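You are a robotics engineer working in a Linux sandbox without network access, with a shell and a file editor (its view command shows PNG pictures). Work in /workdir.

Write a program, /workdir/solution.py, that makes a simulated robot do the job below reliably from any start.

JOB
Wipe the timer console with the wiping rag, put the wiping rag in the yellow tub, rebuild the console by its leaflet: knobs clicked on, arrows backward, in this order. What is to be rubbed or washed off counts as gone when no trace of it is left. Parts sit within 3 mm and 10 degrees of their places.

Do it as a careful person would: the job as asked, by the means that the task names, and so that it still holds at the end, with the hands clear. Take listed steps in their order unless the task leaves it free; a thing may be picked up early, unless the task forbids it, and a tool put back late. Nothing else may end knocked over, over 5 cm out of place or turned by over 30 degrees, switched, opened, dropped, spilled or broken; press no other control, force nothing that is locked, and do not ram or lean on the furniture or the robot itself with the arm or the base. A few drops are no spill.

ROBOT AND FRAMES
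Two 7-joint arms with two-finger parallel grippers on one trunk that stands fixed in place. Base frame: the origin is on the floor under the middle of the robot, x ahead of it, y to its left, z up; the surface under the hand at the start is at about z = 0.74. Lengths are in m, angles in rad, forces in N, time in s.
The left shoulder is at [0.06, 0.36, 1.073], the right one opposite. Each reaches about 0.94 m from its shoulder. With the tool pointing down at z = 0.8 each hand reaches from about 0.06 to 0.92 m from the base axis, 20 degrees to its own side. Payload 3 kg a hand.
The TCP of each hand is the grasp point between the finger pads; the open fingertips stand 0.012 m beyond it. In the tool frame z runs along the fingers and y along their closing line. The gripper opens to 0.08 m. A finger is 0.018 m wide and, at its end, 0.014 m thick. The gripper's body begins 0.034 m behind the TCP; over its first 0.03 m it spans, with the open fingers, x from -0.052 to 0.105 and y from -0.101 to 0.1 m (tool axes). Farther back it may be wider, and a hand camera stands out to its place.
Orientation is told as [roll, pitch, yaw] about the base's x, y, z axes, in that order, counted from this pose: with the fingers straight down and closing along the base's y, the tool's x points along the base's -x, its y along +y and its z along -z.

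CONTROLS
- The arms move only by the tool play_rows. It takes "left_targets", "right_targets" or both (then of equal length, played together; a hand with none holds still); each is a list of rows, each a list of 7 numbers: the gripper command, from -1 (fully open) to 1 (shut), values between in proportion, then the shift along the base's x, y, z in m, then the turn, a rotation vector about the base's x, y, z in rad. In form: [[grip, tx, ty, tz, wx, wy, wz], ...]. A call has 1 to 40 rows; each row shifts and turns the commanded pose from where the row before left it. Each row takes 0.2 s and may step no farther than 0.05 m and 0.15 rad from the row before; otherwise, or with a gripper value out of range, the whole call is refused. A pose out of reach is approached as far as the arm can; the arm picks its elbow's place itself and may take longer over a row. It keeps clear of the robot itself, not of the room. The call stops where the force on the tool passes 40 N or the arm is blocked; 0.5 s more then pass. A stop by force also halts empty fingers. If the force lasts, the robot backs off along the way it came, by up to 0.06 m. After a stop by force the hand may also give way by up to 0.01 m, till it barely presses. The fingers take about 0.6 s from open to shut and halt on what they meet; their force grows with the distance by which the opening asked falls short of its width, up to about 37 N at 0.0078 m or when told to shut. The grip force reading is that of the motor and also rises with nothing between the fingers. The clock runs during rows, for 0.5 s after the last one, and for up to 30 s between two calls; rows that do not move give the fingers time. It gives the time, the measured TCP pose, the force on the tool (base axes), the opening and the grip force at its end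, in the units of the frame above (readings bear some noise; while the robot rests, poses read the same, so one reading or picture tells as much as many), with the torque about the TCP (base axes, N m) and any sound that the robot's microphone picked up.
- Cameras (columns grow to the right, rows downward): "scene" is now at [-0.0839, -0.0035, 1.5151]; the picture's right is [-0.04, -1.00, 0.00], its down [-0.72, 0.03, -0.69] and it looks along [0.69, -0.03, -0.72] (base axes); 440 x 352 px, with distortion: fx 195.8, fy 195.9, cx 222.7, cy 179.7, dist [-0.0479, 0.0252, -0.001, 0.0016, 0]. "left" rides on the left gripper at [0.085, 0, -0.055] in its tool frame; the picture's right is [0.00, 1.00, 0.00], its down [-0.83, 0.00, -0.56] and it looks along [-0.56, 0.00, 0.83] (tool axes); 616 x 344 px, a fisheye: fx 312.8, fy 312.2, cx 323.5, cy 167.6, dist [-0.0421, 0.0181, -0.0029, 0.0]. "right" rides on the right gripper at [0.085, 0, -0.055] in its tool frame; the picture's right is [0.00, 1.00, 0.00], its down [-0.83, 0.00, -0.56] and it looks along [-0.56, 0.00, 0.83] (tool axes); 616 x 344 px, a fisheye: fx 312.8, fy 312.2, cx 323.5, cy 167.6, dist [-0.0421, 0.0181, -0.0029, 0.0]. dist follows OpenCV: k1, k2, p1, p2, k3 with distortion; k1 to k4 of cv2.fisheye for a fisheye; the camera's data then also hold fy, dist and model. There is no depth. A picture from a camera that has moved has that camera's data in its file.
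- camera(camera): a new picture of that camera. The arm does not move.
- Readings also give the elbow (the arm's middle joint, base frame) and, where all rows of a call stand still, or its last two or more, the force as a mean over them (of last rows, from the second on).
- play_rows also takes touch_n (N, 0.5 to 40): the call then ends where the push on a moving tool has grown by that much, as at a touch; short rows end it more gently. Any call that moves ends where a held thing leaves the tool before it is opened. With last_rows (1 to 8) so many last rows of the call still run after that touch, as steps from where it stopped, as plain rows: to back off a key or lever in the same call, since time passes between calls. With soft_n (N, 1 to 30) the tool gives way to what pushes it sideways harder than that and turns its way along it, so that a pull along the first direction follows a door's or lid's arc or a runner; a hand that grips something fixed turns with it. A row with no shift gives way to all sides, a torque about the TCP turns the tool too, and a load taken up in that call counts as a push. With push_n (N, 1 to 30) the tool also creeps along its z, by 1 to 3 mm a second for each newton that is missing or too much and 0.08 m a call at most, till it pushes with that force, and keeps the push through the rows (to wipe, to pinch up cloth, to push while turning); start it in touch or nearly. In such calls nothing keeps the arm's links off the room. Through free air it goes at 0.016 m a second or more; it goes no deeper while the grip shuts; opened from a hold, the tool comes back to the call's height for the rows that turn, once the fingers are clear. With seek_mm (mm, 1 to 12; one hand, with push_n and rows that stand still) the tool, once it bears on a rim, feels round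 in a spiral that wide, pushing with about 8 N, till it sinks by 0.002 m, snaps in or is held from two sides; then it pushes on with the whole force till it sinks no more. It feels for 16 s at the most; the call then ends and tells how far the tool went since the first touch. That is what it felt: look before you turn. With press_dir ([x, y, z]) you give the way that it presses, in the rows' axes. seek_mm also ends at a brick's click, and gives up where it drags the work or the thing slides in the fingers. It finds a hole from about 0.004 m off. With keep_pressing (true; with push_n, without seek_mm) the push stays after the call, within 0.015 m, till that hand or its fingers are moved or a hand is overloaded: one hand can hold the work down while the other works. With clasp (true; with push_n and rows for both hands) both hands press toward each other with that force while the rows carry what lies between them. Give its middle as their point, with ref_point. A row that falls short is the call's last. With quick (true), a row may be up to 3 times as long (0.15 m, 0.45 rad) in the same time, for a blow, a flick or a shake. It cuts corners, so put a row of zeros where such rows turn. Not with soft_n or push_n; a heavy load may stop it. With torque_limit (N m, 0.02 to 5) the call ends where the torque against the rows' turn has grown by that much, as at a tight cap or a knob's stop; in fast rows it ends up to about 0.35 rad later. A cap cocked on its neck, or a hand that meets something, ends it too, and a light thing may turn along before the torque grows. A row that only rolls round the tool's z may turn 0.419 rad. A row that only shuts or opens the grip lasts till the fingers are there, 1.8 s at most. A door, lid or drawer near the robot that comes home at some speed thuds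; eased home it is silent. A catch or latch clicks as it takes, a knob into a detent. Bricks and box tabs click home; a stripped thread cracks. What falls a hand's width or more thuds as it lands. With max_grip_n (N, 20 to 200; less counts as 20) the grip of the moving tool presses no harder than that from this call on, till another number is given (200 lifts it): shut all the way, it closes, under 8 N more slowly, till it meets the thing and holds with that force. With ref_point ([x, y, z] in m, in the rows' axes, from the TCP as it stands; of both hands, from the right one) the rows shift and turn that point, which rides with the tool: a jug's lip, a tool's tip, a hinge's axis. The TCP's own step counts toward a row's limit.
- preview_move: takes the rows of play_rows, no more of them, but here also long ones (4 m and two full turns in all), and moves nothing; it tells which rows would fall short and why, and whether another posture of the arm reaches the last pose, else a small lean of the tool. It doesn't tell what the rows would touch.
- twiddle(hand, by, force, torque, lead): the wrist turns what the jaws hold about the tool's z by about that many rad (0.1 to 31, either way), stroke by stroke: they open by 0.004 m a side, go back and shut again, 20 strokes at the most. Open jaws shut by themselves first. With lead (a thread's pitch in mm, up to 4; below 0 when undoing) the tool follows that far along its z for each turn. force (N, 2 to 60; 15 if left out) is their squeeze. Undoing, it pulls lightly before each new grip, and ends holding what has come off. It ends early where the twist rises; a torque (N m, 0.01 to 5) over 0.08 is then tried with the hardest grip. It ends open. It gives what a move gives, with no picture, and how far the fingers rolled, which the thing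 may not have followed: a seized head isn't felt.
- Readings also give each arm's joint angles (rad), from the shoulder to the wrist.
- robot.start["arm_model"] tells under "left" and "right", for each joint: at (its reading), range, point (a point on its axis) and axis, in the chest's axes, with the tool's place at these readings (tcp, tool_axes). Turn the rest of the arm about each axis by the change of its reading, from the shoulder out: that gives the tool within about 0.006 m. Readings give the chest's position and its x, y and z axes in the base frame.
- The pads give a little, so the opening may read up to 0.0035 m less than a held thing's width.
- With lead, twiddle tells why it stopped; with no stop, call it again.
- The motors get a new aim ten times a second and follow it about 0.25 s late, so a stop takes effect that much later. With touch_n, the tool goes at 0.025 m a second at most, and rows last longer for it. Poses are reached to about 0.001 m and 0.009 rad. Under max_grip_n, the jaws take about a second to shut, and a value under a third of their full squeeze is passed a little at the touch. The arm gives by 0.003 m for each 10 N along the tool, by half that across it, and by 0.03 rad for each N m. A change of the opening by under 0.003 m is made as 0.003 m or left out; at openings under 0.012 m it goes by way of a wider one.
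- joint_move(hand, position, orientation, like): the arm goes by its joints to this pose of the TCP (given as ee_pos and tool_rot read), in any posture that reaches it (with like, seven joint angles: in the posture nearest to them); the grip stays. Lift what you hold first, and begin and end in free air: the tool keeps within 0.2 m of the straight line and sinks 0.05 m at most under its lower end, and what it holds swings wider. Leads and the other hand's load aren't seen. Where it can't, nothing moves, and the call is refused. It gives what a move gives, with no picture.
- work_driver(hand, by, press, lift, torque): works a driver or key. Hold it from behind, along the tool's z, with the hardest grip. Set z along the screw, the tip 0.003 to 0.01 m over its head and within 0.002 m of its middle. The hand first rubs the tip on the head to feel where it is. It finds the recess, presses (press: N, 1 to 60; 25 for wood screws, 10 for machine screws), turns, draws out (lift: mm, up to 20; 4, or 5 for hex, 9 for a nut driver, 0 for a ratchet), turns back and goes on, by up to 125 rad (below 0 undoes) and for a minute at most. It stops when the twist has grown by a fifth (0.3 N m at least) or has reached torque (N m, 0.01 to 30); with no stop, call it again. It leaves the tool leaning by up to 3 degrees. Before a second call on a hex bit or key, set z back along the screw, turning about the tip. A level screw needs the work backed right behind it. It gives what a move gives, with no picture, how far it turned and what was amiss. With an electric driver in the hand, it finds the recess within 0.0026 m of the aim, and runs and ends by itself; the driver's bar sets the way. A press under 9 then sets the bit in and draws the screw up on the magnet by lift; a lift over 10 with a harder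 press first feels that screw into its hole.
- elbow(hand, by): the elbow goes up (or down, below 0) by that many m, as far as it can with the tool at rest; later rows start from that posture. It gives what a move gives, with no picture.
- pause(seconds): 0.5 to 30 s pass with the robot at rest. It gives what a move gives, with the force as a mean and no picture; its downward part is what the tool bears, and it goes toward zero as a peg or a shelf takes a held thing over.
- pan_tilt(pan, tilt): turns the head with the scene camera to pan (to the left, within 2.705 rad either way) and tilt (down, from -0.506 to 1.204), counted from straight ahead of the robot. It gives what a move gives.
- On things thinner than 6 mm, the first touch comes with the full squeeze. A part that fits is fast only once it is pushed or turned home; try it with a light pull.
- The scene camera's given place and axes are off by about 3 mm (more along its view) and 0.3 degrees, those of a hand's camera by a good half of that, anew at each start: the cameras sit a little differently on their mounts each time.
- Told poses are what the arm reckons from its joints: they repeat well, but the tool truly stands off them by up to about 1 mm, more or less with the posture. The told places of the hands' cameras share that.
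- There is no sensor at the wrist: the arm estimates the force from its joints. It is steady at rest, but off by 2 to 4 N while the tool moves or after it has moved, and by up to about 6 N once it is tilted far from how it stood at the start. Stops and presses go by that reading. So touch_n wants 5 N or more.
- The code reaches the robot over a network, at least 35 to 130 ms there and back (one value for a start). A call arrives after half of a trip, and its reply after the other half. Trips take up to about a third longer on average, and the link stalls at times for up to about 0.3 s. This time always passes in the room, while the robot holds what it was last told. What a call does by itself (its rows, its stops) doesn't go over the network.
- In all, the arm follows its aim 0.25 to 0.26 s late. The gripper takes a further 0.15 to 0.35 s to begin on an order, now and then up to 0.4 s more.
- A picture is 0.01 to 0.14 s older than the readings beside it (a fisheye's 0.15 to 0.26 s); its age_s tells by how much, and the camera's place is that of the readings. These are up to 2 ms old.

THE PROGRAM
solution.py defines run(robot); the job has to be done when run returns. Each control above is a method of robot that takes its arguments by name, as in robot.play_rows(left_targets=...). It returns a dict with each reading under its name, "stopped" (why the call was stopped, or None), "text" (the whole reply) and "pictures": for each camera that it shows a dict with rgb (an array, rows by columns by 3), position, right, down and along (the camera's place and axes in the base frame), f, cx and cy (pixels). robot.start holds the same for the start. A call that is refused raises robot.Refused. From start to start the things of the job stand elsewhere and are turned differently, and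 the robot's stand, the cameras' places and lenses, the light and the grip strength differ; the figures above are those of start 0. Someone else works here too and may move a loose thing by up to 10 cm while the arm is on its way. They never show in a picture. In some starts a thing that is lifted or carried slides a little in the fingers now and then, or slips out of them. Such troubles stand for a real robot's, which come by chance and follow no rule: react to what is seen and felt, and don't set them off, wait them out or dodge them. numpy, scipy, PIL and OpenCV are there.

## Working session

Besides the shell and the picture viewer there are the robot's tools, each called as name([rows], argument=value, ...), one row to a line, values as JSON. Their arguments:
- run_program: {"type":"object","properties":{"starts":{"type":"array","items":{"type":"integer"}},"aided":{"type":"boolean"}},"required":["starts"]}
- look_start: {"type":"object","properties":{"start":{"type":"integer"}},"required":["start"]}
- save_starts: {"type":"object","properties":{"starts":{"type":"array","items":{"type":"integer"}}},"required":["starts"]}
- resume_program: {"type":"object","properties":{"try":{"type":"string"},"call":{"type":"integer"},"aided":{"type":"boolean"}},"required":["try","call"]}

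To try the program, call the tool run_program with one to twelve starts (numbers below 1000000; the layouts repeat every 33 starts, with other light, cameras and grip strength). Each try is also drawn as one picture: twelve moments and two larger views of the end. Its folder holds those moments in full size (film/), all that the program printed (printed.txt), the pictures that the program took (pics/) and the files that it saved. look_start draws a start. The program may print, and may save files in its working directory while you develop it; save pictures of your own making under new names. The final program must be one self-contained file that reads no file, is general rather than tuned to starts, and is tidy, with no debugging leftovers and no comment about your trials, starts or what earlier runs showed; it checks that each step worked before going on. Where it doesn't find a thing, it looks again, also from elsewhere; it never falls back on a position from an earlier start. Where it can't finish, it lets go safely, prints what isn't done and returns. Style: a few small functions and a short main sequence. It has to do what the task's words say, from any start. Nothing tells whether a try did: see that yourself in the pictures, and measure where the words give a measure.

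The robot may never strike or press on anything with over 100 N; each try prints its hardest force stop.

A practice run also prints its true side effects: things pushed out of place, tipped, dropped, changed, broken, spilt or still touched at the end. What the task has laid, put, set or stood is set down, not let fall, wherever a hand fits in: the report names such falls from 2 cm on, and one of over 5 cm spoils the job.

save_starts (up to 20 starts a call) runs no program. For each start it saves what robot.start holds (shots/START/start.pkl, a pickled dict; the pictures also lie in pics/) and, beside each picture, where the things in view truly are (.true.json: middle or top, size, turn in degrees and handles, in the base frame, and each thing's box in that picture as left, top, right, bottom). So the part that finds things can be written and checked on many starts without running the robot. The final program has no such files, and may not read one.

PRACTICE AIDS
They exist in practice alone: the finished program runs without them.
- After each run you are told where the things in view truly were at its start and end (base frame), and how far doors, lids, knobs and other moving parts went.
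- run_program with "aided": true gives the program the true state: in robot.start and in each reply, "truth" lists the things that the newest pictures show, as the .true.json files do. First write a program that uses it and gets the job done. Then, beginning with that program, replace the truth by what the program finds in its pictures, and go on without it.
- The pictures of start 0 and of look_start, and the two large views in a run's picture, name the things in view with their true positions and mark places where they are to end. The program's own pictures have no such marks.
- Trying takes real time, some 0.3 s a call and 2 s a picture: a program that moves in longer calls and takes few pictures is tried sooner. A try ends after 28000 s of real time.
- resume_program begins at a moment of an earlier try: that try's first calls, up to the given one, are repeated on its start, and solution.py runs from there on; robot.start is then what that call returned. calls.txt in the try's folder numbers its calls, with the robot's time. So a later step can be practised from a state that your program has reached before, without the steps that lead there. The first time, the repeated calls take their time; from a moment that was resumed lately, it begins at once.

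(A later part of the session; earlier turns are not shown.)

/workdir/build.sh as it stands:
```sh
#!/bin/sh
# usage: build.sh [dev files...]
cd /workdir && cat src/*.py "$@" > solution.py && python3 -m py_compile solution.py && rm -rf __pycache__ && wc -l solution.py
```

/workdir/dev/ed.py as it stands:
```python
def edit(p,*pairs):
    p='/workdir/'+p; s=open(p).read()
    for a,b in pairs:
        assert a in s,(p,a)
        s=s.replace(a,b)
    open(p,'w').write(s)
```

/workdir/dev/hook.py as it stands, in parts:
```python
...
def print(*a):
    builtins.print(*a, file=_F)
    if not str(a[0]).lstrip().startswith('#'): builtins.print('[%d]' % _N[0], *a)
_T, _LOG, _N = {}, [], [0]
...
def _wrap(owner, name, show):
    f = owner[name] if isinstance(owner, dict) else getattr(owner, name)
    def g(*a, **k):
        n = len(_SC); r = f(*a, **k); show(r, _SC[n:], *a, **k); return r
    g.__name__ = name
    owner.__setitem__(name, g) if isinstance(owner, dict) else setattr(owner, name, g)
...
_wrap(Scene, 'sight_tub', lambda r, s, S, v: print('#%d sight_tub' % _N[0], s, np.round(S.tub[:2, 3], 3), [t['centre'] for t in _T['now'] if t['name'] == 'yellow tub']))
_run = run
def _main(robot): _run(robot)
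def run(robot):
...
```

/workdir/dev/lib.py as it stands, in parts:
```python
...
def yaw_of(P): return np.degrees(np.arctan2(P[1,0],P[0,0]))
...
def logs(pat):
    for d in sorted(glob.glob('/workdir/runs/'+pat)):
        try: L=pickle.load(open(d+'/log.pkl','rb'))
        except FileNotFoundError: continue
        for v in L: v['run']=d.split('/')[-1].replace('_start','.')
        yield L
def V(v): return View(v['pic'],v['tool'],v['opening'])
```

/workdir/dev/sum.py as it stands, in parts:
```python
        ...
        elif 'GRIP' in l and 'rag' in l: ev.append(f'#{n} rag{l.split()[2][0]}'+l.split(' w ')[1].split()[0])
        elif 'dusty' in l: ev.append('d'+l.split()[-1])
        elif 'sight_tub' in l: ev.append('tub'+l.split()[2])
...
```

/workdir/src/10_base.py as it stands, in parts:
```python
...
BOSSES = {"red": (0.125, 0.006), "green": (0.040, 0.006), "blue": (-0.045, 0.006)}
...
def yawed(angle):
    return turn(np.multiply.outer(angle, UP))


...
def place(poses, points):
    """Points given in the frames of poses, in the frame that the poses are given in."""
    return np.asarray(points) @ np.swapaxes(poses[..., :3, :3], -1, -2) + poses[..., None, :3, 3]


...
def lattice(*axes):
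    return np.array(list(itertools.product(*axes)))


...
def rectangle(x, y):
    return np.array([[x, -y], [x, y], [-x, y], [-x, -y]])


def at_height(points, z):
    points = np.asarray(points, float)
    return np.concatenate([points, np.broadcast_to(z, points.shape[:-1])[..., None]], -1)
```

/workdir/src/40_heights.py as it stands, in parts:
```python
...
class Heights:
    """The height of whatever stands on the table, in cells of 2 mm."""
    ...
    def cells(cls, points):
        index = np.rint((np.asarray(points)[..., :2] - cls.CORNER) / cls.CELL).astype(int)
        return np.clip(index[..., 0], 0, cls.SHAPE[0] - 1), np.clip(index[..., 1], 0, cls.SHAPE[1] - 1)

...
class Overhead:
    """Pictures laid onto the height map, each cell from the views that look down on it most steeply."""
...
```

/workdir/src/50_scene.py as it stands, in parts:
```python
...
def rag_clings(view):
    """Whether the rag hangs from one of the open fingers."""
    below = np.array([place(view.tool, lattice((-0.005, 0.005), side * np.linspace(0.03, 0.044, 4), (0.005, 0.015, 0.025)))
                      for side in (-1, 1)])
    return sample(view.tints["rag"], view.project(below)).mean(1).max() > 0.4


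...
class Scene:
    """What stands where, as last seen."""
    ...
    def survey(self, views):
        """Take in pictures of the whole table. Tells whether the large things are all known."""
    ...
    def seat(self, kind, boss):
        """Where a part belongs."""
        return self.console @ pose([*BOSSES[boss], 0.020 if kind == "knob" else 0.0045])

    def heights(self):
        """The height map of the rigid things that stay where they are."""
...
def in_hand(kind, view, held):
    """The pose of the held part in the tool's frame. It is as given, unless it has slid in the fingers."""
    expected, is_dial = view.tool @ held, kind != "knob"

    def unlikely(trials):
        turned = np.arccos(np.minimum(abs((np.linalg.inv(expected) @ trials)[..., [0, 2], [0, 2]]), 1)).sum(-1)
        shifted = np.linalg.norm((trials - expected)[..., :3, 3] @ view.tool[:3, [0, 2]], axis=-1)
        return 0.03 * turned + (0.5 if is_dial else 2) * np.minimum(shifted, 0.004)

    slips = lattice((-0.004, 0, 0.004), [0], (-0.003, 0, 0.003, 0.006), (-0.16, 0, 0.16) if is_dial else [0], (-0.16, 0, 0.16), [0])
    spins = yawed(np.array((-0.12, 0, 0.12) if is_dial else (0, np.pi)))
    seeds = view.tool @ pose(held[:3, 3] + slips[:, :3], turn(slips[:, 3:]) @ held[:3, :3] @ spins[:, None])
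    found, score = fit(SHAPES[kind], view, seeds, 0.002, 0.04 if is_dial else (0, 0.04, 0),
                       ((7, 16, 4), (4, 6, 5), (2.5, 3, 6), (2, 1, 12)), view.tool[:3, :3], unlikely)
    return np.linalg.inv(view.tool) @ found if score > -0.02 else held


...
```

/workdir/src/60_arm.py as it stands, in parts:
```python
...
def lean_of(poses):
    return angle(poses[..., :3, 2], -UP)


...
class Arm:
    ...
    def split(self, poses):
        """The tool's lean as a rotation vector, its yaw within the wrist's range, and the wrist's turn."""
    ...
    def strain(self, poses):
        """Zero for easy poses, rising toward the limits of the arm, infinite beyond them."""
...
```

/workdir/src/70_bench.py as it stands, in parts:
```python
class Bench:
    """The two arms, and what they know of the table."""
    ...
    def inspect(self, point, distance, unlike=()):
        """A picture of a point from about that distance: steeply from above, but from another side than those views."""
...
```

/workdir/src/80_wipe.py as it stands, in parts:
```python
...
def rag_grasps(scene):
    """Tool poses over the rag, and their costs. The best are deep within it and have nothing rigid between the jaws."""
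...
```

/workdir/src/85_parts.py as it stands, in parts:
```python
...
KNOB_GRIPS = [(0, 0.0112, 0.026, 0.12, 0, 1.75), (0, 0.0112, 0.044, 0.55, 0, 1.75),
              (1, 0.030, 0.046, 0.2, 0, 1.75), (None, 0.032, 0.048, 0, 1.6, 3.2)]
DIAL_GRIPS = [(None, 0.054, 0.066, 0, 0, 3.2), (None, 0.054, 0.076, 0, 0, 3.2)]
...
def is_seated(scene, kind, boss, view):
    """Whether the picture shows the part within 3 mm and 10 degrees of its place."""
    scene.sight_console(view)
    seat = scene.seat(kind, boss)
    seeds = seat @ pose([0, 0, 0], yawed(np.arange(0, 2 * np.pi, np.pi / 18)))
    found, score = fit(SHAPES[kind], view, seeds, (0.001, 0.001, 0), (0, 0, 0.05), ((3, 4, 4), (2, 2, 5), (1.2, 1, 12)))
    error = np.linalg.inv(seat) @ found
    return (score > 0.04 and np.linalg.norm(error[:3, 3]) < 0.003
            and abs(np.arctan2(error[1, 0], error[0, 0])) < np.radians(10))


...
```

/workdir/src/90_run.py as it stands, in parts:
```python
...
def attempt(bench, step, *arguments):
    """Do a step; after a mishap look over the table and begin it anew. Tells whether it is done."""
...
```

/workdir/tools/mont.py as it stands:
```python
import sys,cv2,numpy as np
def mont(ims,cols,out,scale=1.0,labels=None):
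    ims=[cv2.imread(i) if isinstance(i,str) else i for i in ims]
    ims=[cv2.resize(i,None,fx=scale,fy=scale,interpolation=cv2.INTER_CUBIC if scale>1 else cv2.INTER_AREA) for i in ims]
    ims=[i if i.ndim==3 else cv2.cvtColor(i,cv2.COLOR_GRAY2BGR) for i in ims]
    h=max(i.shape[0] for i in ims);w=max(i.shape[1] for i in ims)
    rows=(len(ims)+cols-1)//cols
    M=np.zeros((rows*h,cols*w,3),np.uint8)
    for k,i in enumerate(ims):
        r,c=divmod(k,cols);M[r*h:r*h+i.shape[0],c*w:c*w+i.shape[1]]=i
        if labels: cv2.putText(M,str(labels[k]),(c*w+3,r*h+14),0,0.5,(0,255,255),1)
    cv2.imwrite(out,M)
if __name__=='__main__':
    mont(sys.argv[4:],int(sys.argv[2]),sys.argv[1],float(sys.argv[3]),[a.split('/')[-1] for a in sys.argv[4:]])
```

```bash
cd /workdir; sed -i 's/view.project(below)).mean(1).max() > 0.4/view.project(below)).mean(1).max() > 0.3/' src/50_scene.py; cd dev; python3 - <<'E'
from lib import *
ims=[]
class R: start={}
for pat,ns in (('017_start107',(12,67,114)),('017_start106',(64,)),('017_start109',(12,42))):
  for L in logs(pat):
    for i,v in enumerate(L):
        if v['n'] in ns and 'survey' in v:
            S=Scene(); views=[V(u) for u in L[i-4:i+1]]; S.survey(views)
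            t=time.time(); poses,costs=rag_grasps(S); dt=time.time()-t
            arm=Arm(R,'left'); c=costs+0.3*arm.strain(poses); P=poses[c.argmin()]
            print(v['run'],v['n'],len(poses),'%.2fs'%dt,np.round(P[:3,3],3),round(c.min(),2),np.degrees(lean_of(P)).round())
            im=np.uint8(np.clip(np.stack([Overhead(views,S.heights(),.012)(lambda w:np.ascontiguousarray(w.image[...,k])) for k in (2,1,0)],-1)*255,0,255))
            im=cv2.resize(im,None,fx=3,fy=3); q=place(P,at_height(rectangle(.009,.054),0.012)); px=np.stack(Heights.cells(q)[::-1],1)*3+1
            cv2.polylines(im,[px.astype(np.int32)],True,(255,0,255),1); cy,cx=np.array(Heights.cells(P[:3,3]))*3
            ims.append(im[cy-220:cy+220,cx-220:cx+220][::-1,::-1].copy())
mont(ims,3,'/workdir/v/p.png',1,[str(i) for i in range(len(ims))])
E
```

```text
017.107 12 29880 0.54s [0.63  0.42  0.752] 0.74 0.0
017.107 67 20520 0.37s [0.67  0.18  0.807] 0.97 0.0
017.107 114 16920 0.29s [0.58  0.24  0.807] 0.77 0.0
017.106 64 24480 0.44s [0.67  0.15  0.764] 0.74 0.0
017.109 12 30240 0.59s [0.73  0.37  0.752] 0.72 0.0
017.109 42 23400 0.41s [ 0.47  -0.07   0.752] 0.72 0.0
```

View /workdir/v/p.png

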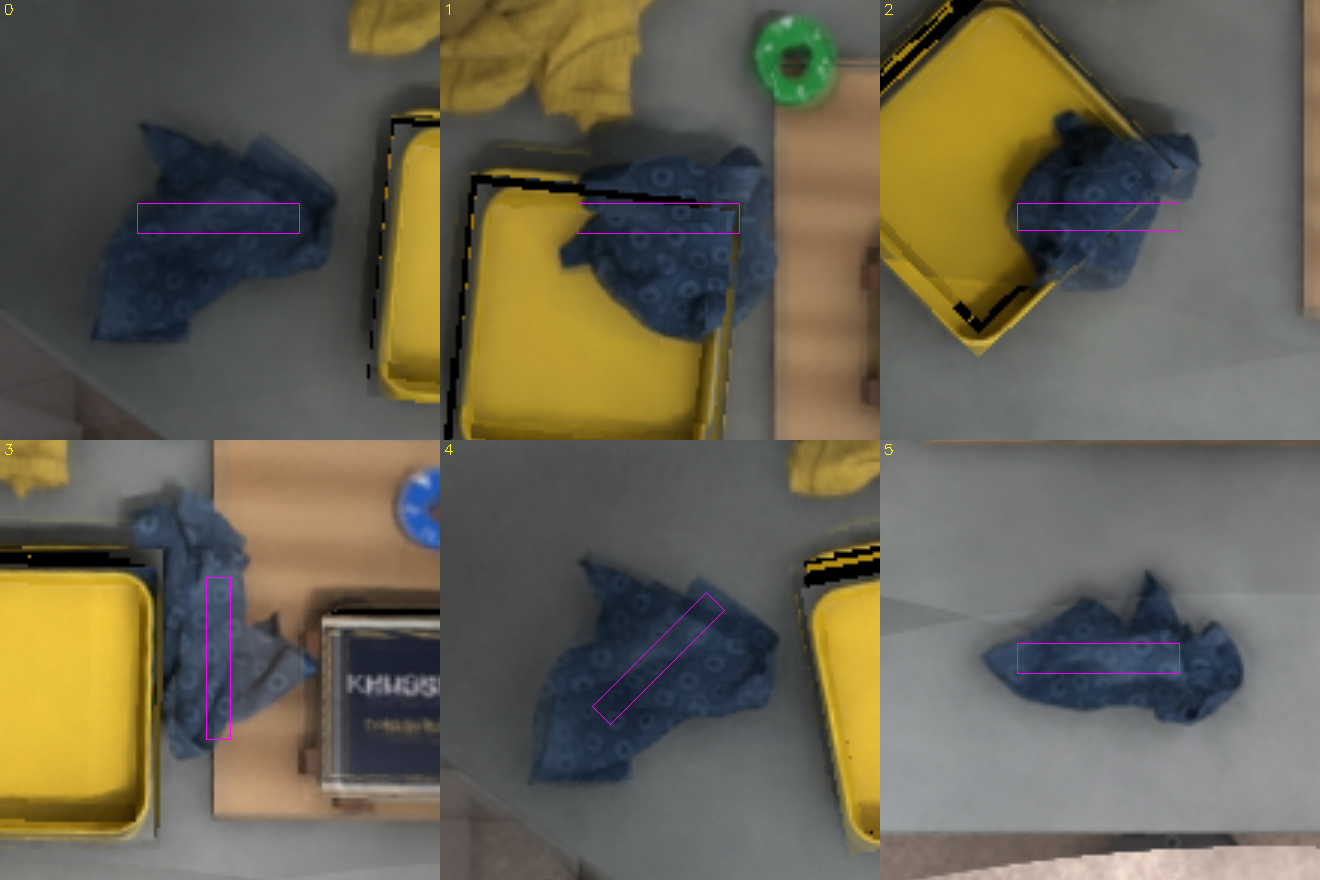

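```bash
cd /workdir; python3 - <<'E'
import sys; sys.path.insert(0,'dev')
from ed import edit
edit('dev/hook.py',("_run = run\n","_wrap(_G, 'rag_clings', lambda r, s, v: print('#%d clings' % _N[0], r, [(t.get('centre'), t.get('top_z')) for t in _T['now'] if t['name'] == 'wiping rag']))\n_run = run\n"))
edit('dev/sum.py',("        elif 'dusty' in l","        elif 'clings' in l: ev.append('cling'+l.split()[2][0])\n        elif 'dusty' in l"))
E
./build.sh dev/hook.py
```

```text
1365 solution.py
```

run_program(starts=[106,107,104,105,110,111,112,113,128,131], aided=true)

```text
start 106: the program ran to its end; ended at 324 s after 186 calls; force stops 0; side effects: none; picture: runs/023_start106/film.png
truly, at the start (base frame, m): wiping rag middle [0.67, 0.472, 0.756], its own corners [[0.74, 0.447, 0.742], [0.743, 0.525, 0.755], [0.601, 0.494, 0.741], [0.694, 0.482, 0.76]], 23% lying open; timer console middle [0.64, -0.15, 0.785], turned -90.0 degrees; rag tub top [0.642, 0.277, 0.744], turned -91.0 degrees; blue dial middle [0.773, 0.0, 0.756], turned -55.0 degrees; green dial middle [0.852, 0.176, 0.744], turned -93.0 degrees; red dial middle [0.756, -0.299, 0.756], turned 171.0 degrees; timer knob middle [0.807, -0.081, 0.763], turned -116.0 degrees; timer knob middle [0.79, -0.385, 0.763], turned -138.0 degrees; timer knob middle [0.805, -0.447, 0.763], turned -8.0 degrees; yellow tub middle [0.642, 0.277, 0.767], turned -91.0 degrees; yellow t-shirt middle [0.876, 0.306, 0.775], its own corners (two of the hem, then the upper outer ends) [[0.971, 0.32, 0.742], [0.885, 0.34, 0.742], [0.799, 0.373, 0.741], [0.915, 0.219, 0.741]], the middle of its top edge [0.79, 0.256, 0.749], 22% lying open
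truly, at the end (base frame, m): wiping rag middle [0.615, 0.251, 0.764], its own corners [[0.665, 0.195, 0.745], [0.687, 0.281, 0.762], [0.632, 0.351, 0.745], [0.605, 0.287, 0.764]], 20% lying open; timer console middle [0.641, -0.15, 0.785], turned -90.0 degrees; blue dial middle [0.646, -0.106, 0.796], turned -89.0 degrees; green dial middle [0.647, -0.191, 0.796], turned -90.0 degrees; red dial middle [0.647, -0.276, 0.796], turned -90.0 degrees; timer knob middle [0.647, -0.105, 0.812], turned -90.0 degrees; timer knob middle [0.647, -0.19, 0.812], turned -90.0 degrees; timer knob middle [0.647, -0.275, 0.812], turned -90.0 degrees
[186] Done.
[186] calls 186 pictures 39 lowest elbow 1.074 cpu 22

start 107: the program ran to its end; ended at 435 s after 250 calls; force stops 0; side effects: none; picture: runs/023_start107/film.png
truly, at the start (base frame, m): wiping rag middle [0.62, 0.422, 0.756], its own corners [[0.69, 0.397, 0.742], [0.693, 0.475, 0.755], [0.551, 0.444, 0.741], [0.644, 0.431, 0.76]], 23% lying open; timer console middle [0.59, -0.2, 0.785], turned -90.0 degrees; rag tub top [0.598, 0.222, 0.744], turned -95.0 degrees; blue dial middle [0.779, -0.049, 0.755], turned 98.0 degrees; green dial middle [0.774, 0.089, 0.756], turned -75.0 degrees; red dial middle [0.763, -0.293, 0.756], turned 48.0 degrees; timer knob middle [0.765, -0.121, 0.763], turned 89.0 degrees; timer knob middle [0.786, -0.407, 0.758], turned -55.0 degrees; timer knob middle [0.657, -0.491, 0.763], turned 127.0 degrees; console parts board middle [0.645, -0.2, 0.753], turned -90.0 degrees; yellow tub middle [0.598, 0.222, 0.767], turned -95.0 degrees; yellow t-shirt middle [0.826, 0.256, 0.775], its own corners (two of the hem, then the upper outer ends) [[0.922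, 0.27, 0.742], [0.835, 0.29, 0.742], [0.75, 0.323, 0.741], [0.865, 0.169, 0.741]], the middle of its top edge [0.74, 0.206, 0.749], 22% lying open; console leaflet middle [0.92, -0.2, 0.873], turned -90.0 degrees; teal t-shirt middle [0.739, -0.608, 0.769], its own corners (two of the hem, then the upper outer ends) [[0.793, -0.592, 0.741], [0.781, -0.655, 0.741], [0.747, -0.708, 0.742], [0.694, -0.592, 0.741]], the middle of its top edge [0.744, -0.662, 0.767], 21% lying open
truly, at the end (base frame, m): wiping rag middle [0.584, 0.205, 0.762], its own corners [[0.644, 0.153, 0.746], [0.667, 0.245, 0.76], [0.55, 0.224, 0.745], [0.589, 0.251, 0.763]], 21% lying open; timer console middle [0.59, -0.2, 0.785], turned -90.0 degrees; rag tub top [0.598, 0.222, 0.744], turned -95.0 degrees; blue dial middle [0.597, -0.155, 0.796], turned -90.0 degrees; green dial middle [0.597, -0.24, 0.796], turned -90.0 degrees; red dial middle [0.596, -0.326, 0.796], turned -90.0 degrees; timer knob middle [0.596, -0.24, 0.812], turned -90.0 degrees; timer knob middle [0.596, -0.155, 0.812], turned -90.0 degrees; timer knob middle [0.596, -0.325, 0.812], turned -89.0 degrees; door middle [0.151, 0.872, 0.999], turned to 0.0 degrees (shut 0.0, open 100.0)
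truly, parts that move: door turns from 0 (shut) to 100 (open) degrees: 0 at the start, 0 to 0 on the way, 0 at the end
[122] mount: the blue dial slipped out of the hand
[250] Done.
[250] calls 250 pictures 50 lowest elbow 1.091 cpu 29

start 104: the program ran to its end; ended at 357 s after 206 calls; force stops 0; side effects: none; picture: runs/023_start104/film.png
truly, at the start (base frame, m): wiping rag middle [0.62, 0.422, 0.756], its own corners [[0.69, 0.397, 0.742], [0.693, 0.475, 0.755], [0.551, 0.444, 0.741], [0.644, 0.432, 0.76]], 23% lying open; timer console middle [0.59, -0.2, 0.785], turned -90.0 degrees; rag tub top [0.598, 0.224, 0.744], turned -92.0 degrees; blue dial middle [0.723, -0.05, 0.756], turned -55.0 degrees; green dial middle [0.673, 0.076, 0.756], turned 178.0 degrees; red dial middle [0.763, 0.056, 0.756], turned 37.0 degrees; timer knob middle [0.786, -0.173, 0.758], turned -173.0 degrees; timer knob middle [0.706, -0.367, 0.763], turned -170.0 degrees; timer knob middle [0.786, -0.491, 0.758], turned -103.0 degrees; yellow tub middle [0.598, 0.224, 0.767], turned -92.0 degrees; console parts board middle [0.645, -0.2, 0.753], turned -90.0 degrees; yellow t-shirt middle [0.826, 0.256, 0.775], its own corners (two of the hem, then the upper outer ends) [[0.921, 0.27, 0.742], [0.835, 0.29, 0.742], [0.749, 0.323, 0.741], [0.865, 0.169, 0.741]], the middle of its top edge [0.74, 0.206, 0.749], 22% lying open
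truly, at the end (base frame, m): wiping rag middle [0.595, 0.231, 0.762], its own corners [[0.653, 0.216, 0.745], [0.639, 0.274, 0.762], [0.596, 0.267, 0.745], [0.618, 0.234, 0.752]], 19% lying open; timer console middle [0.591, -0.2, 0.785], turned -90.0 degrees; rag tub top [0.598, 0.224, 0.744], turned -92.0 degrees; blue dial middle [0.596, -0.154, 0.796], turned -90.0 degrees; green dial middle [0.597, -0.24, 0.796], turned -89.0 degrees; red dial middle [0.597, -0.324, 0.796], turned -90.0 degrees; timer knob middle [0.597, -0.325, 0.812], turned -90.0 degrees; timer knob middle [0.597, -0.24, 0.812], turned -90.0 degrees; timer knob middle [0.597, -0.155, 0.812], turned -90.0 degrees; door middle [0.15, 0.872, 0.999], turned to 0.0 degrees (shut 0.0, open 100.0)
truly, parts that move: door turns from 0 (shut) to 100 (open) degrees: 0 at the start, 0 to 0 on the way, 0 at the end
[206] Done.
[206] calls 206 pictures 41 lowest elbow 1.0909 cpu 29

start 105: the program ran to its end; ended at 386 s after 228 calls; force stops 0; side effects: none; picture: runs/023_start105/film.png
truly, at the start (base frame, m): wiping rag middle [0.62, 0.422, 0.756], its own corners [[0.69, 0.397, 0.742], [0.693, 0.475, 0.755], [0.551, 0.444, 0.741], [0.644, 0.432, 0.76]], 23% lying open; timer console middle [0.59, -0.2, 0.785], turned -90.0 degrees; rag tub top [0.591, 0.21, 0.744], turned -94.0 degrees; blue dial middle [0.706, -0.117, 0.756], turned -115.0 degrees; green dial middle [0.763, -0.015, 0.756], turned -70.0 degrees; red dial middle [0.723, -0.219, 0.756], turned 20.0 degrees; timer knob middle [0.786, -0.13, 0.758], turned 38.0 degrees; timer knob middle [0.785, -0.381, 0.758], turned 78.0 degrees; timer knob middle [0.753, -0.494, 0.763], turned 87.0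 degrees; yellow tub middle [0.591, 0.21, 0.767], turned -94.0 degrees; console parts board middle [0.645, -0.2, 0.753], turned -90.0 degrees; yellow t-shirt middle [0.826, 0.256, 0.775], its own corners (two of the hem, then the upper outer ends) [[0.921, 0.27, 0.742], [0.835, 0.29, 0.742], [0.749, 0.323, 0.741], [0.865, 0.169, 0.741]], the middle of its top edge [0.74, 0.206, 0.749], 22% lying open; teal t-shirt middle [0.739, -0.608, 0.769], its own corners (two of the hem, then the upper outer ends) [[0.794, -0.592, 0.741], [0.781, -0.655, 0.741], [0.747, -0.708, 0.742], [0.694, -0.592, 0.741]], the middle of its top edge [0.744, -0.662, 0.767], 21% lying open
truly, at the end (base frame, m): wiping rag middle [0.568, 0.204, 0.76], its own corners [[0.614, 0.141, 0.747], [0.661, 0.195, 0.756], [0.565, 0.264, 0.745], [0.601, 0.231, 0.761]], 24% lying open; timer console middle [0.591, -0.2, 0.785], turned -90.0 degrees; rag tub top [0.591, 0.21, 0.744], turned -94.0 degrees; blue dial middle [0.597, -0.155, 0.796], turned -89.0 degrees; green dial middle [0.597, -0.24, 0.796], turned -90.0 degrees; red dial middle [0.597, -0.326, 0.796], turned -90.0 degrees; timer knob middle [0.597, -0.24, 0.812], turned -90.0 degrees; timer knob middle [0.597, -0.155, 0.812], turned -91.0 degrees; timer knob middle [0.597, -0.325, 0.812], turned -90.0 degrees; door middle [0.15, 0.872, 0.999], turned to 0.0 degrees (shut 0.0, open 100.0)
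truly, parts that move: door turns from 0 (shut) to 100 (open) degrees: 0 at the start, 0 to 0 on the way, 0 at the end
[228] Done.
[228] calls 228 pictures 43 lowest elbow 1.1029 cpu 27

start 110: the program ran to its end; ended at 325 s after 192 calls; force stops 0; side effects: none; picture: runs/023_start110/film.png
truly, at the start (base frame, m): wiping rag middle [0.62, 0.372, 0.756], its own corners [[0.69, 0.347, 0.742], [0.693, 0.425, 0.755], [0.551, 0.394, 0.741], [0.644, 0.382, 0.76]], 23% lying open; timer console middle [0.59, -0.25, 0.785], turned -90.0 degrees; rag tub top [0.592, 0.155, 0.744], turned -90.0 degrees; blue dial middle [0.761, -0.109, 0.756], turned 72.0 degrees; green dial middle [0.715, -0.017, 0.756], turned 37.0 degrees; red dial middle [0.723, -0.325, 0.756], turned -70.0 degrees; timer knob middle [0.699, -0.217, 0.763], turned -124.0 degrees; timer knob middle [0.69, -0.431, 0.763], turned 10.0 degrees; timer knob middle [0.747, -0.522, 0.763], turned -103.0 degrees; yellow tub middle [0.592, 0.155, 0.767], turned -90.0 degrees; yellow t-shirt middle [0.826, 0.206, 0.775], its own corners (two of the hem, then the upper outer ends) [[0.921, 0.22, 0.742], [0.835, 0.24, 0.742], [0.749, 0.273, 0.741], [0.865, 0.119, 0.741]], the middle of its top edge [0.74, 0.156, 0.749], 22% lying open
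truly, at the end (base frame, m): wiping rag middle [0.59, 0.155, 0.762], its own corners [[0.597, 0.082, 0.747], [0.678, 0.18, 0.748], [0.602, 0.174, 0.745], [0.569, 0.167, 0.781]], 27% lying open; timer console middle [0.591, -0.249, 0.785], turned -90.0 degrees; rag tub top [0.592, 0.155, 0.744], turned -90.0 degrees; blue dial middle [0.596, -0.204, 0.796], turned -89.0 degrees; green dial middle [0.597, -0.289, 0.796], turned -90.0 degrees; red dial middle [0.597, -0.375, 0.796], turned -90.0 degrees; timer knob middle [0.597, -0.289, 0.812], turned -89.0 degrees; timer knob middle [0.597, -0.374, 0.812], turned -87.0 degrees; timer knob middle [0.597, -0.204, 0.812], turned -90.0 degrees; door middle [0.15, 0.822, 0.999], turned to 0.0 degrees (shut 0.0, open 100.0)
truly, parts that move: door turns from 0 (shut) to 100 (open) degrees: 0 at the start, 0 to 0 on the way, 0 at the end
[192] Done.
[192] calls 192 pictures 40 lowest elbow 1.1328 cpu 22

start 111: the program ran to its end; ended at 395 s after 234 calls; force stops 0; side effects: none; picture: runs/023_start111/film.png
truly, at the start (base frame, m): wiping rag middle [0.62, 0.322, 0.756], its own corners [[0.69, 0.297, 0.742], [0.693, 0.375, 0.755], [0.551, 0.344, 0.741], [0.644, 0.332, 0.76]], 23% lying open; timer console middle [0.59, -0.3, 0.785], turned -90.0 degrees; rag tub top [0.601, 0.115, 0.744], turned -89.0 degrees; blue dial middle [0.697, -0.043, 0.756], turned 95.0 degrees; green dial middle [0.785, -0.031, 0.753], turned 69.0 degrees; red dial middle [0.721, -0.196, 0.756], turned -174.0 degrees; timer knob middle [0.756, -0.277, 0.763], turned 28.0 degrees; timer knob middle [0.697, -0.463, 0.763], turned 58.0 degrees; timer knob middle [0.635, -0.578, 0.763], turned 42.0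 degrees; yellow tub middle [0.601, 0.115, 0.767], turned -89.0 degrees; console parts board middle [0.645, -0.3, 0.753], turned -90.0 degrees; yellow t-shirt middle [0.826, 0.156, 0.775], its own corners (two of the hem, then the upper outer ends) [[0.921, 0.17, 0.742], [0.835, 0.19, 0.742], [0.749, 0.223, 0.741], [0.865, 0.069, 0.741]], the middle of its top edge [0.74, 0.106, 0.749], 22% lying open
truly, at the end (base frame, m): wiping rag middle [0.602, 0.117, 0.76], its own corners [[0.653, 0.09, 0.745], [0.656, 0.152, 0.762], [0.628, 0.163, 0.745], [0.619, 0.109, 0.759]], 21% lying open; timer console middle [0.591, -0.301, 0.785], turned -90.0 degrees; rag tub top [0.601, 0.115, 0.744], turned -89.0 degrees; blue dial middle [0.597, -0.255, 0.796], turned -90.0 degrees; green dial middle [0.598, -0.34, 0.796], turned -89.0 degrees; red dial middle [0.597, -0.426, 0.796], turned -90.0 degrees; timer knob middle [0.597, -0.256, 0.812], turned -90.0 degrees; timer knob middle [0.597, -0.426, 0.812], turned -90.0 degrees; timer knob middle [0.597, -0.341, 0.812], turned -90.0 degrees; door middle [0.15, 0.772, 0.999], turned to 0.0 degrees (shut 0.0, open 100.0)
truly, parts that move: door turns from 0 (shut) to 100 (open) degrees: 0 at the start, 0 to 0 on the way, 0 at the end
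[196] mount: the knob slipped out of the hand
[234] Done.
[234] calls 234 pictures 48 lowest elbow 1.0931 cpu 28

start 112: the program ran to its end; ended at 322 s after 199 calls; force stops 0; side effects: none; picture: runs/023_start112/film.png
truly, at the start (base frame, m): wiping rag middle [0.62, 0.322, 0.756], its own corners [[0.69, 0.297, 0.742], [0.693, 0.375, 0.755], [0.551, 0.344, 0.741], [0.644, 0.332, 0.76]], 23% lying open; timer console middle [0.59, -0.3, 0.785], turned -90.0 degrees; rag tub top [0.601, 0.116, 0.744], turned -92.0 degrees; blue dial middle [0.699, -0.173, 0.756], turned -158.0 degrees; green dial middle [0.765, -0.04, 0.756], turned -127.0 degrees; red dial middle [0.761, -0.414, 0.756], turned -114.0 degrees; timer knob middle [0.788, -0.24, 0.757], turned 174.0 degrees; timer knob middle [0.764, -0.517, 0.763], turned -8.0 degrees; timer knob middle [0.769, -0.583, 0.763], turned 65.0 degrees; yellow tub middle [0.601, 0.116, 0.767], turned -92.0 degrees; yellow t-shirt middle [0.826, 0.156, 0.775], its own corners (two of the hem, then the upper outer ends) [[0.921, 0.17, 0.742], [0.835, 0.19, 0.742], [0.749, 0.223, 0.741], [0.865, 0.069, 0.741]], the middle of its top edge [0.74, 0.106, 0.749], 22% lying open
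truly, at the end (base frame, m): wiping rag middle [0.602, 0.121, 0.76], its own corners [[0.66, 0.094, 0.745], [0.656, 0.157, 0.762], [0.627, 0.16, 0.745], [0.636, 0.118, 0.754]], 20% lying open; timer console middle [0.591, -0.299, 0.785], turned -90.0 degrees; rag tub top [0.601, 0.116, 0.744], turned -92.0 degrees; blue dial middle [0.597, -0.254, 0.796], turned -90.0 degrees; green dial middle [0.597, -0.339, 0.796], turned -90.0 degrees; red dial middle [0.597, -0.424, 0.796], turned -91.0 degrees; timer knob middle [0.597, -0.339, 0.812], turned -90.0 degrees; timer knob middle [0.597, -0.254, 0.812], turned -90.0 degrees; timer knob middle [0.597, -0.424, 0.812], turned -91.0 degrees; door middle [0.15, 0.772, 0.999], turned to 0.0 degrees (shut 0.0, open 100.0)
truly, parts that move: door turns from 0 (shut) to 100 (open) degrees: 0 at the start, 0 to 0 on the way, 0 at the end
[199] Done.
[199] calls 199 pictures 40 lowest elbow 1.0822 cpu 24

start 113: the program ran to its end; ended at 336 s after 196 calls; force stops 0; side effects: none; picture: runs/023_start113/film.png
truly, at the start (base frame, m): wiping rag middle [0.67, 0.372, 0.756], its own corners [[0.74, 0.347, 0.742], [0.743, 0.425, 0.755], [0.601, 0.394, 0.741], [0.694, 0.382, 0.76]], 23% lying open; timer console middle [0.64, -0.25, 0.785], turned -90.0 degrees; rag tub top [0.642, 0.156, 0.744], turned -90.0 degrees; blue dial middle [0.808, -0.127, 0.756], turned 22.0 degrees; green dial middle [0.806, -0.022, 0.756], turned -99.0 degrees; red dial middle [0.745, -0.375, 0.756], turned 89.0 degrees; timer knob middle [0.759, -0.21, 0.763], turned -20.0 degrees; timer knob middle [0.759, -0.442, 0.763], turned 53.0 degrees; timer knob middle [0.835, -0.488, 0.758], turned -105.0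 degrees; yellow tub middle [0.642, 0.156, 0.767], turned -90.0 degrees; console parts board middle [0.695, -0.25, 0.753], turned -90.0 degrees; yellow t-shirt middle [0.876, 0.206, 0.775], its own corners (two of the hem, then the upper outer ends) [[0.971, 0.22, 0.742], [0.885, 0.24, 0.742], [0.799, 0.273, 0.741], [0.915, 0.119, 0.741]], the middle of its top edge [0.79, 0.156, 0.749], 22% lying open
truly, at the end (base frame, m): wiping rag middle [0.645, 0.158, 0.759], its own corners [[0.717, 0.127, 0.746], [0.728, 0.184, 0.763], [0.637, 0.237, 0.745], [0.637, 0.164, 0.768]], 25% lying open; timer console middle [0.641, -0.25, 0.785], turned -90.0 degrees; rag tub top [0.642, 0.156, 0.744], turned -90.0 degrees; blue dial middle [0.647, -0.204, 0.796], turned -88.0 degrees; green dial middle [0.646, -0.29, 0.796], turned -90.0 degrees; red dial middle [0.647, -0.374, 0.796], turned -91.0 degrees; timer knob middle [0.647, -0.29, 0.812], turned -90.0 degrees; timer knob middle [0.647, -0.375, 0.812], turned -90.0 degrees; timer knob middle [0.647, -0.205, 0.812], turned -89.0 degrees; door middle [0.2, 0.822, 0.999], turned to 0.0 degrees (shut 0.0, open 100.0)
truly, parts that move: door turns from 0 (shut) to 100 (open) degrees: 0 at the start, 0 to 0 on the way, 0 at the end
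[196] Done.
[196] calls 196 pictures 40 lowest elbow 1.0689 cpu 25

start 128: the program ran to its end; ended at 470 s after 276 calls; force stops 0; side effects: none; picture: runs/023_start128/film.png
truly, at the start (base frame, m): wiping rag middle [0.67, 0.422, 0.756], its own corners [[0.74, 0.397, 0.742], [0.743, 0.475, 0.755], [0.601, 0.444, 0.741], [0.694, 0.432, 0.76]], 23% lying open; timer console middle [0.64, -0.2, 0.785], turned -90.0 degrees; rag tub top [0.624, 0.21, 0.744], turned -95.0 degrees; blue dial middle [0.832, -0.08, 0.754], turned -5.0 degrees; green dial middle [0.805, 0.064, 0.756], turned 110.0 degrees; red dial middle [0.772, -0.246, 0.756], turned -24.0 degrees; timer knob middle [0.851, -0.148, 0.756], turned -83.0 degrees; timer knob middle [0.852, -0.445, 0.751], turned 165.0 degrees; timer knob middle [0.788, -0.51, 0.758], turned -76.0 degrees; yellow tub middle [0.624, 0.21, 0.767], turned -95.0 degrees; yellow t-shirt middle [0.876, 0.256, 0.775], its own corners (two of the hem, then the upper outer ends) [[0.971, 0.27, 0.742], [0.885, 0.29, 0.742], [0.799, 0.323, 0.741], [0.915, 0.169, 0.741]], the middle of its top edge [0.79, 0.206, 0.749], 22% lying open; console parts board middle [0.695, -0.2, 0.753], turned -90.0 degrees
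truly, at the end (base frame, m): wiping rag middle [0.632, 0.215, 0.764], its own corners [[0.679, 0.172, 0.745], [0.694, 0.228, 0.759], [0.627, 0.218, 0.745], [0.663, 0.199, 0.775]], 16% lying open; timer console middle [0.64, -0.199, 0.785], turned -90.0 degrees; rag tub top [0.624, 0.21, 0.744], turned -95.0 degrees; blue dial middle [0.647, -0.154, 0.796], turned -90.0 degrees; green dial middle [0.647, -0.239, 0.796], turned -90.0 degrees; red dial middle [0.647, -0.325, 0.796], turned -89.0 degrees; timer knob middle [0.646, -0.154, 0.812], turned -90.0 degrees; timer knob middle [0.646, -0.239, 0.812], turned -99.0 degrees; timer knob middle [0.647, -0.324, 0.812], turned -89.0 degrees; door middle [0.2, 0.872, 0.999], turned to 0.0 degrees (shut 0.0, open 100.0)
truly, parts that move: door turns from 0 (shut) to 100 (open) degrees: 0 at the start, 0 to 0 on the way, 0 at the end
[276] Done.
[276] calls 276 pictures 48 lowest elbow 1.058 cpu 41

start 131: the program ran to its end; ended at 362 s after 207 calls; force stops 0; side effects: none; picture: runs/023_start131/film.png
truly, at the start (base frame, m): wiping rag middle [0.62, 0.422, 0.756], its own corners [[0.69, 0.397, 0.742], [0.693, 0.475, 0.755], [0.551, 0.444, 0.741], [0.644, 0.432, 0.76]], 23% lying open; timer console middle [0.59, -0.2, 0.785], turned -90.0 degrees; rag tub top [0.575, 0.234, 0.744], turned -97.0 degrees; blue dial middle [0.763, -0.03, 0.756], turned -62.0 degrees; green dial middle [0.717, 0.088, 0.756], turned 2.0 degrees; red dial middle [0.724, -0.301, 0.756], turned 159.0 degrees; timer knob middle [0.686, -0.124, 0.763], turned -121.0 degrees; timer knob middle [0.803, -0.403, 0.756], turned -94.0 degrees; timer knob middle [0.702, -0.419, 0.763], turned -37.0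 degrees; console parts board middle [0.645, -0.2, 0.753], turned -90.0 degrees; yellow tub middle [0.575, 0.234, 0.767], turned -97.0 degrees; yellow t-shirt middle [0.826, 0.256, 0.775], its own corners (two of the hem, then the upper outer ends) [[0.921, 0.27, 0.742], [0.835, 0.29, 0.742], [0.749, 0.323, 0.741], [0.865, 0.169, 0.741]], the middle of its top edge [0.74, 0.206, 0.749], 22% lying open
truly, at the end (base frame, m): wiping rag middle [0.571, 0.243, 0.762], its own corners [[0.623, 0.237, 0.749], [0.602, 0.295, 0.764], [0.585, 0.295, 0.745], [0.591, 0.247, 0.754]], 19% lying open; timer console middle [0.59, -0.2, 0.785], turned -90.0 degrees; rag tub top [0.575, 0.234, 0.744], turned -97.0 degrees; blue dial middle [0.597, -0.155, 0.796], turned -90.0 degrees; green dial middle [0.595, -0.241, 0.796], turned -90.0 degrees; red dial middle [0.596, -0.325, 0.796], turned -90.0 degrees; timer knob middle [0.596, -0.325, 0.812], turned -90.0 degrees; timer knob middle [0.596, -0.155, 0.812], turned -90.0 degrees; timer knob middle [0.596, -0.24, 0.812], turned -90.0 degrees; door middle [0.15, 0.872, 0.999], turned to 0.0 degrees (shut 0.0, open 100.0)
truly, parts that move: door turns from 0 (shut) to 100 (open) degrees: 0 at the start, 0 to 0 on the way, 0 at the end
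[207] Done.
[207] calls 207 pictures 41 lowest elbow 1.0759 cpu 32
```

```bash
cd /workdir; python3 dev/sum.py '023_*'; grep -h "seated knob" runs/023_start128/log.txt; grep -B12 "seated knob green" runs/023_start128/log.txt | cut -c1-200
```

```text
023_start104 L5 #21 ragl0.0076 d0 tub[0.087] clingF #78 seek[-1,-5,-9] #141 setdown 5 #184 locerr9
023_start105 L6 #21 ragl0.0063 d0 tub[0.038] clingT clingF #165 setdown 1 #206 setdown 1
023_start106 L7 #20 ragl0.0068 d0 tub[0.054] clingT clingF
023_start107 L8 #20 ragl0.0068 d5 d0 tub[0.054] clingT clingF !!mount: the blue dial slipped out of the hand #174 seek[3,0,-8] #219 setdown 2 #237 seek[-2,-1,0] #244 seek[-2,-1,-8]
023_start110 L11 #20 ragl0.0065 d0 tub[0.048] clingT clingF
023_start111 L12 #20 ragl0.0082 d0 tub[0.083] clingF #95 setdown 2 #98 locerr5 !!mount: the knob slipped out of the hand
023_start112 L13 #20 ragl0.008 d0 tub[0.07] clingF #156 setdown 2
023_start113 L14 #20 ragl0.0067 d0 tub[0.047] clingF #174 setdown 1
023_start128 L29 #21 ragl0.009 d0 tub[0.068] clingF #98 setdown 0 #116 seek[-2,-4,-9] #139 setdown 6 #177 setdown 2 #236 setdown 66 #255 setdown 19
023_start131 L32 #21 ragl0.007 d6 d0 tub[0.085] clingF #119 seek[0,0,-8] #169 preview #185 setdown 52
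#197 seated knob red True [0.46, 0.149] [0.647, -0.325, 0.812] yaw -90 tilt 0 | err [1.4, -0.9, -0.0] yaw -1 truetilt 0
#218 seated knob green True [0.34, 0.169] [0.647, -0.241, 0.812] yaw -90 tilt 0 | err [0.9, -1.9, 0.0] yaw 9 truetilt 0
#275 seated knob blue True [0.398, 0.181] [0.648, -0.154, 0.812] yaw -90 tilt 0 | err [1.6, 0.1, -0.0] yaw 0 truetilt 0
#197 console [0.46] [0.641, -0.2, 0.792] yaw -90 tilt 0 | err [0.6, -1.0, 0.0] yaw 0 truetilt 0
#197 seated knob red True [0.46, 0.149] [0.647, -0.325, 0.812] yaw -90 tilt 0 | err [1.4, -0.9, -0.0] yaw -1 truetilt 0
#200 locate knob [0.176] [0.853, -0.446, 0.751] yaw 164 tilt 0 | err [0.7, -1.3, 0.0] yaw -1 truetilt 0
#203 locate knob [0.148, 0.148] [0.85, -0.446, 0.751] yaw 167 tilt 0 | err [-2.0, -0.9, 0.0] yaw 2 truetilt 0
 #208 t362 r {'touch_n': 8} [0.8505, -0.4453, 0.7597] F [-0.2, 1.7, 0.8] w 0.0461 
#209 GRIP right knob [0.8507, -0.4452, 0.76] yaw -6 pitch -0 roll -0 w 0.0317 slant 0
#211 console [0.214] [0.64, -0.201, 0.792] yaw -90 tilt 0 | err [0.2, -1.5, 0.0] yaw 0 truetilt 0
#211 in_hand knob [0.095] moved [-0.7, -0.3, 0.7] [0.647, -0.239, 0.872] yaw -90 tilt 0 | err [0.8, -0.2, -0.4] yaw 9 truetilt 1
#211 aim green [0.646, -0.2412, 0.8217] yaw 90 pitch -0 roll -0
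 #213 t370 r {'touch_n': 7} [0.6463, -0.2407, 0.8229] F [-0.8, 1.4, 0.3] w 0.0317 TOUCH
 #214 t373 r {'touch_n': 20} [0.6465, -0.2407, 0.8212] F [-0.6, 1.7, 0.7] w 0.0317 TOUCH heard: snap
#218 console [0.34] [0.641, -0.201, 0.792] yaw -90 tilt 0 | err [0.6, -2.0, 0.0] yaw 0 truetilt 0
#218 seated knob green True [0.34, 0.169] [0.647, -0.241, 0.812] yaw -90 tilt 0 | err [0.9, -1.9, 0.0] yaw 9 truetilt 0
```

```bash
cd /workdir; python3 - <<'E'
import sys; sys.path.insert(0,'dev')
from ed import edit
edit('src/50_scene.py',('''    expected, is_dial = view.tool @ held, kind != "knob"
''','''    expected, is_dial = view.tool @ held, kind != "knob"
    loose = is_dial or abs(held[1, 1]) > 0.7        # only a fin that is held by its sides cannot spin
'''),('''    spins = yawed(np.array((-0.12, 0, 0.12) if is_dial else (0, np.pi)))
''','''    spins = yawed(lattice((-0.12, 0, 0.12) if loose else [0], [0] if is_dial else (0, np.pi)).sum(1))
'''),('0.04 if is_dial else (0, 0.04, 0),','(0.04 * is_dial, 0.04, 0.04 * loose),'))
edit('src/85_parts.py',("(1, 0.030, 0.046, 0.2, 0, 1.75)","(1, 0.030, 0.046, 0.06, 0, 1.75)"))
E
cd dev; python3 - <<'E'
from lib import *
for L in logs('0[12]*'):
    for v in L:
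        if v['holds']=='knob' and 'inhand' in v and abs(v['held'][1,1])>0.7:
            w=V(v); out=[]
            ts=[t for t in v['truth'] if t['name']=='timer knob' and 'centre' in t]
            t=min(ts,key=lambda t:np.linalg.norm(np.array(t['centre'])-v['tool'][:3,3]))
            for k in range(3):
                P=v['tool']@in_hand('knob',w,v['held']); out.append(round((yaw_of(P)-t['yaw']+180)%360-180,1))
            P0=v['tool']@v['inhand']
            print(v['run'],v['n'],'w',v['opening'],'old',round((yaw_of(P0)-t['yaw']+180)%360-180,1),'new',out,SCORES[-1],np.round((P[:3,3]-t['centre'])*1000,1))
E
```

```text
015.62 167 w 0.0302 old -0.6 new [np.float64(1.2), np.float64(1.3), np.float64(1.4)] 0.068 [ 0.1 -0.8  0.7]
023.105 139 w 0.0302 old 0.6 new [np.float64(1.1), np.float64(1.1), np.float64(1.3)] 0.11 [ 0.8  2.5 -3.9]
023.110 140 w 0.031 old -6.3 new [np.float64(-0.1), np.float64(0.1), np.float64(-0.2)] 0.103 [ 0.9 -0.5 -0.6]
023.128 211 w 0.0317 old 9.2 new [np.float64(0.9), np.float64(3.6), np.float64(0.7)] 0.113 [ 1.  -1.2  1.7]
```

```bash
cd /workdir; python3 - <<'E'
import sys; sys.path.insert(0,'dev')
from ed import edit
edit('src/85_parts.py',("(1, 0.030, 0.046, 0.06, 0, 1.75)","(1, 0.030, 0.046, 0.14, 0, 1.75)"),
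 ('''    """Whether the picture shows the part within 3 mm and 10 degrees of its place."""''','''    """Whether the picture shows the part in its place, and turned well within the 10 degrees allowed."""'''),
 ("< np.radians(10))","< np.radians(7))"))
E
cat > dev/t_redo.py <<'E'

def _main(robot):
    b = Bench(robot); b.scene.dials += list(BOSSES); b.scene.knobs.append('red'); b.survey()
    v = b.inspect(b.scene.seat('knob', 'green')[:3, 3], 0.16); is_seated(b.scene, 'knob', 'green', v)
    print(attempt(b, mount, 'knob', 'green'))
E
./build.sh dev/hook.py dev/t_redo.py
```

```text
1371 solution.py
```

resume_program(try="runs/023_start128", call=218, aided=true)

```text
start 128: the program ran to its end; ended at 971 s after 375 calls; force stops 5, the hardest at 49 N; side effects: none; picture: runs/024_start128/film.png
truly, at the start (base frame, m): wiping rag middle [0.67, 0.422, 0.756], its own corners [[0.74, 0.397, 0.742], [0.743, 0.475, 0.755], [0.601, 0.444, 0.741], [0.694, 0.432, 0.76]], 23% lying open; timer console middle [0.64, -0.2, 0.785], turned -90.0 degrees; rag tub top [0.624, 0.21, 0.744], turned -95.0 degrees; blue dial middle [0.832, -0.08, 0.754], turned -5.0 degrees; green dial middle [0.805, 0.064, 0.756], turned 110.0 degrees; red dial middle [0.772, -0.246, 0.756], turned -24.0 degrees; timer knob middle [0.851, -0.148, 0.756], turned -83.0 degrees; timer knob middle [0.852, -0.445, 0.751], turned 165.0 degrees; timer knob middle [0.788, -0.51, 0.758], turned -76.0 degrees; yellow tub middle [0.624, 0.21, 0.767], turned -95.0 degrees; yellow t-shirt middle [0.876, 0.256, 0.775], its own corners (two of the hem, then the upper outer ends) [[0.971, 0.27, 0.742], [0.885, 0.29, 0.742], [0.799, 0.323, 0.741], [0.915, 0.169, 0.741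]], the middle of its top edge [0.79, 0.206, 0.749], 22% lying open; console parts board middle [0.695, -0.2, 0.753], turned -90.0 degrees
truly, at the end (base frame, m): wiping rag middle [0.634, 0.231, 0.764], its own corners [[0.683, 0.19, 0.745], [0.696, 0.248, 0.76], [0.629, 0.234, 0.745], [0.667, 0.216, 0.774]], 17% lying open; timer console middle [0.411, -0.042, 0.784], turned 8.0 degrees; rag tub top [0.626, 0.227, 0.744], turned -94.0 degrees; blue dial middle [0.364, -0.043, 0.791], turned 7.0 degrees; green dial middle [0.448, -0.03, 0.799], turned 9.0 degrees; red dial middle [0.531, -0.017, 0.807], turned 8.0 degrees; timer knob middle [0.45, -0.154, 0.751], turned -15.0 degrees; timer knob middle [0.447, -0.03, 0.815], turned -1.0 degrees; timer knob middle [0.53, -0.017, 0.823], turned 9.0 degrees; console parts board middle [0.695, -0.2, 0.753], turned -90.0 degrees; yellow tub middle [0.626, 0.227, 0.767], turned -94.0 degrees
truly, parts that move: door turns from 0 (shut) to 100 (open) degrees: 0 at the start, 0 to 0 on the way, 0 at the end
[28] mount: the console is not where it was
[63] mount: the console is not where it was
[95] mount: the console is not where it was
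[126] mount: the console is not where it was
[289] mount: the knob does not go on
[339] mount: the right hand did not get to its place
[340] mount: the right hand did not get to its place
[369] mount: the left hand did not get to its place
[375] False
[375] calls 375 pictures 84 lowest elbow 1.1271 cpu 66
```

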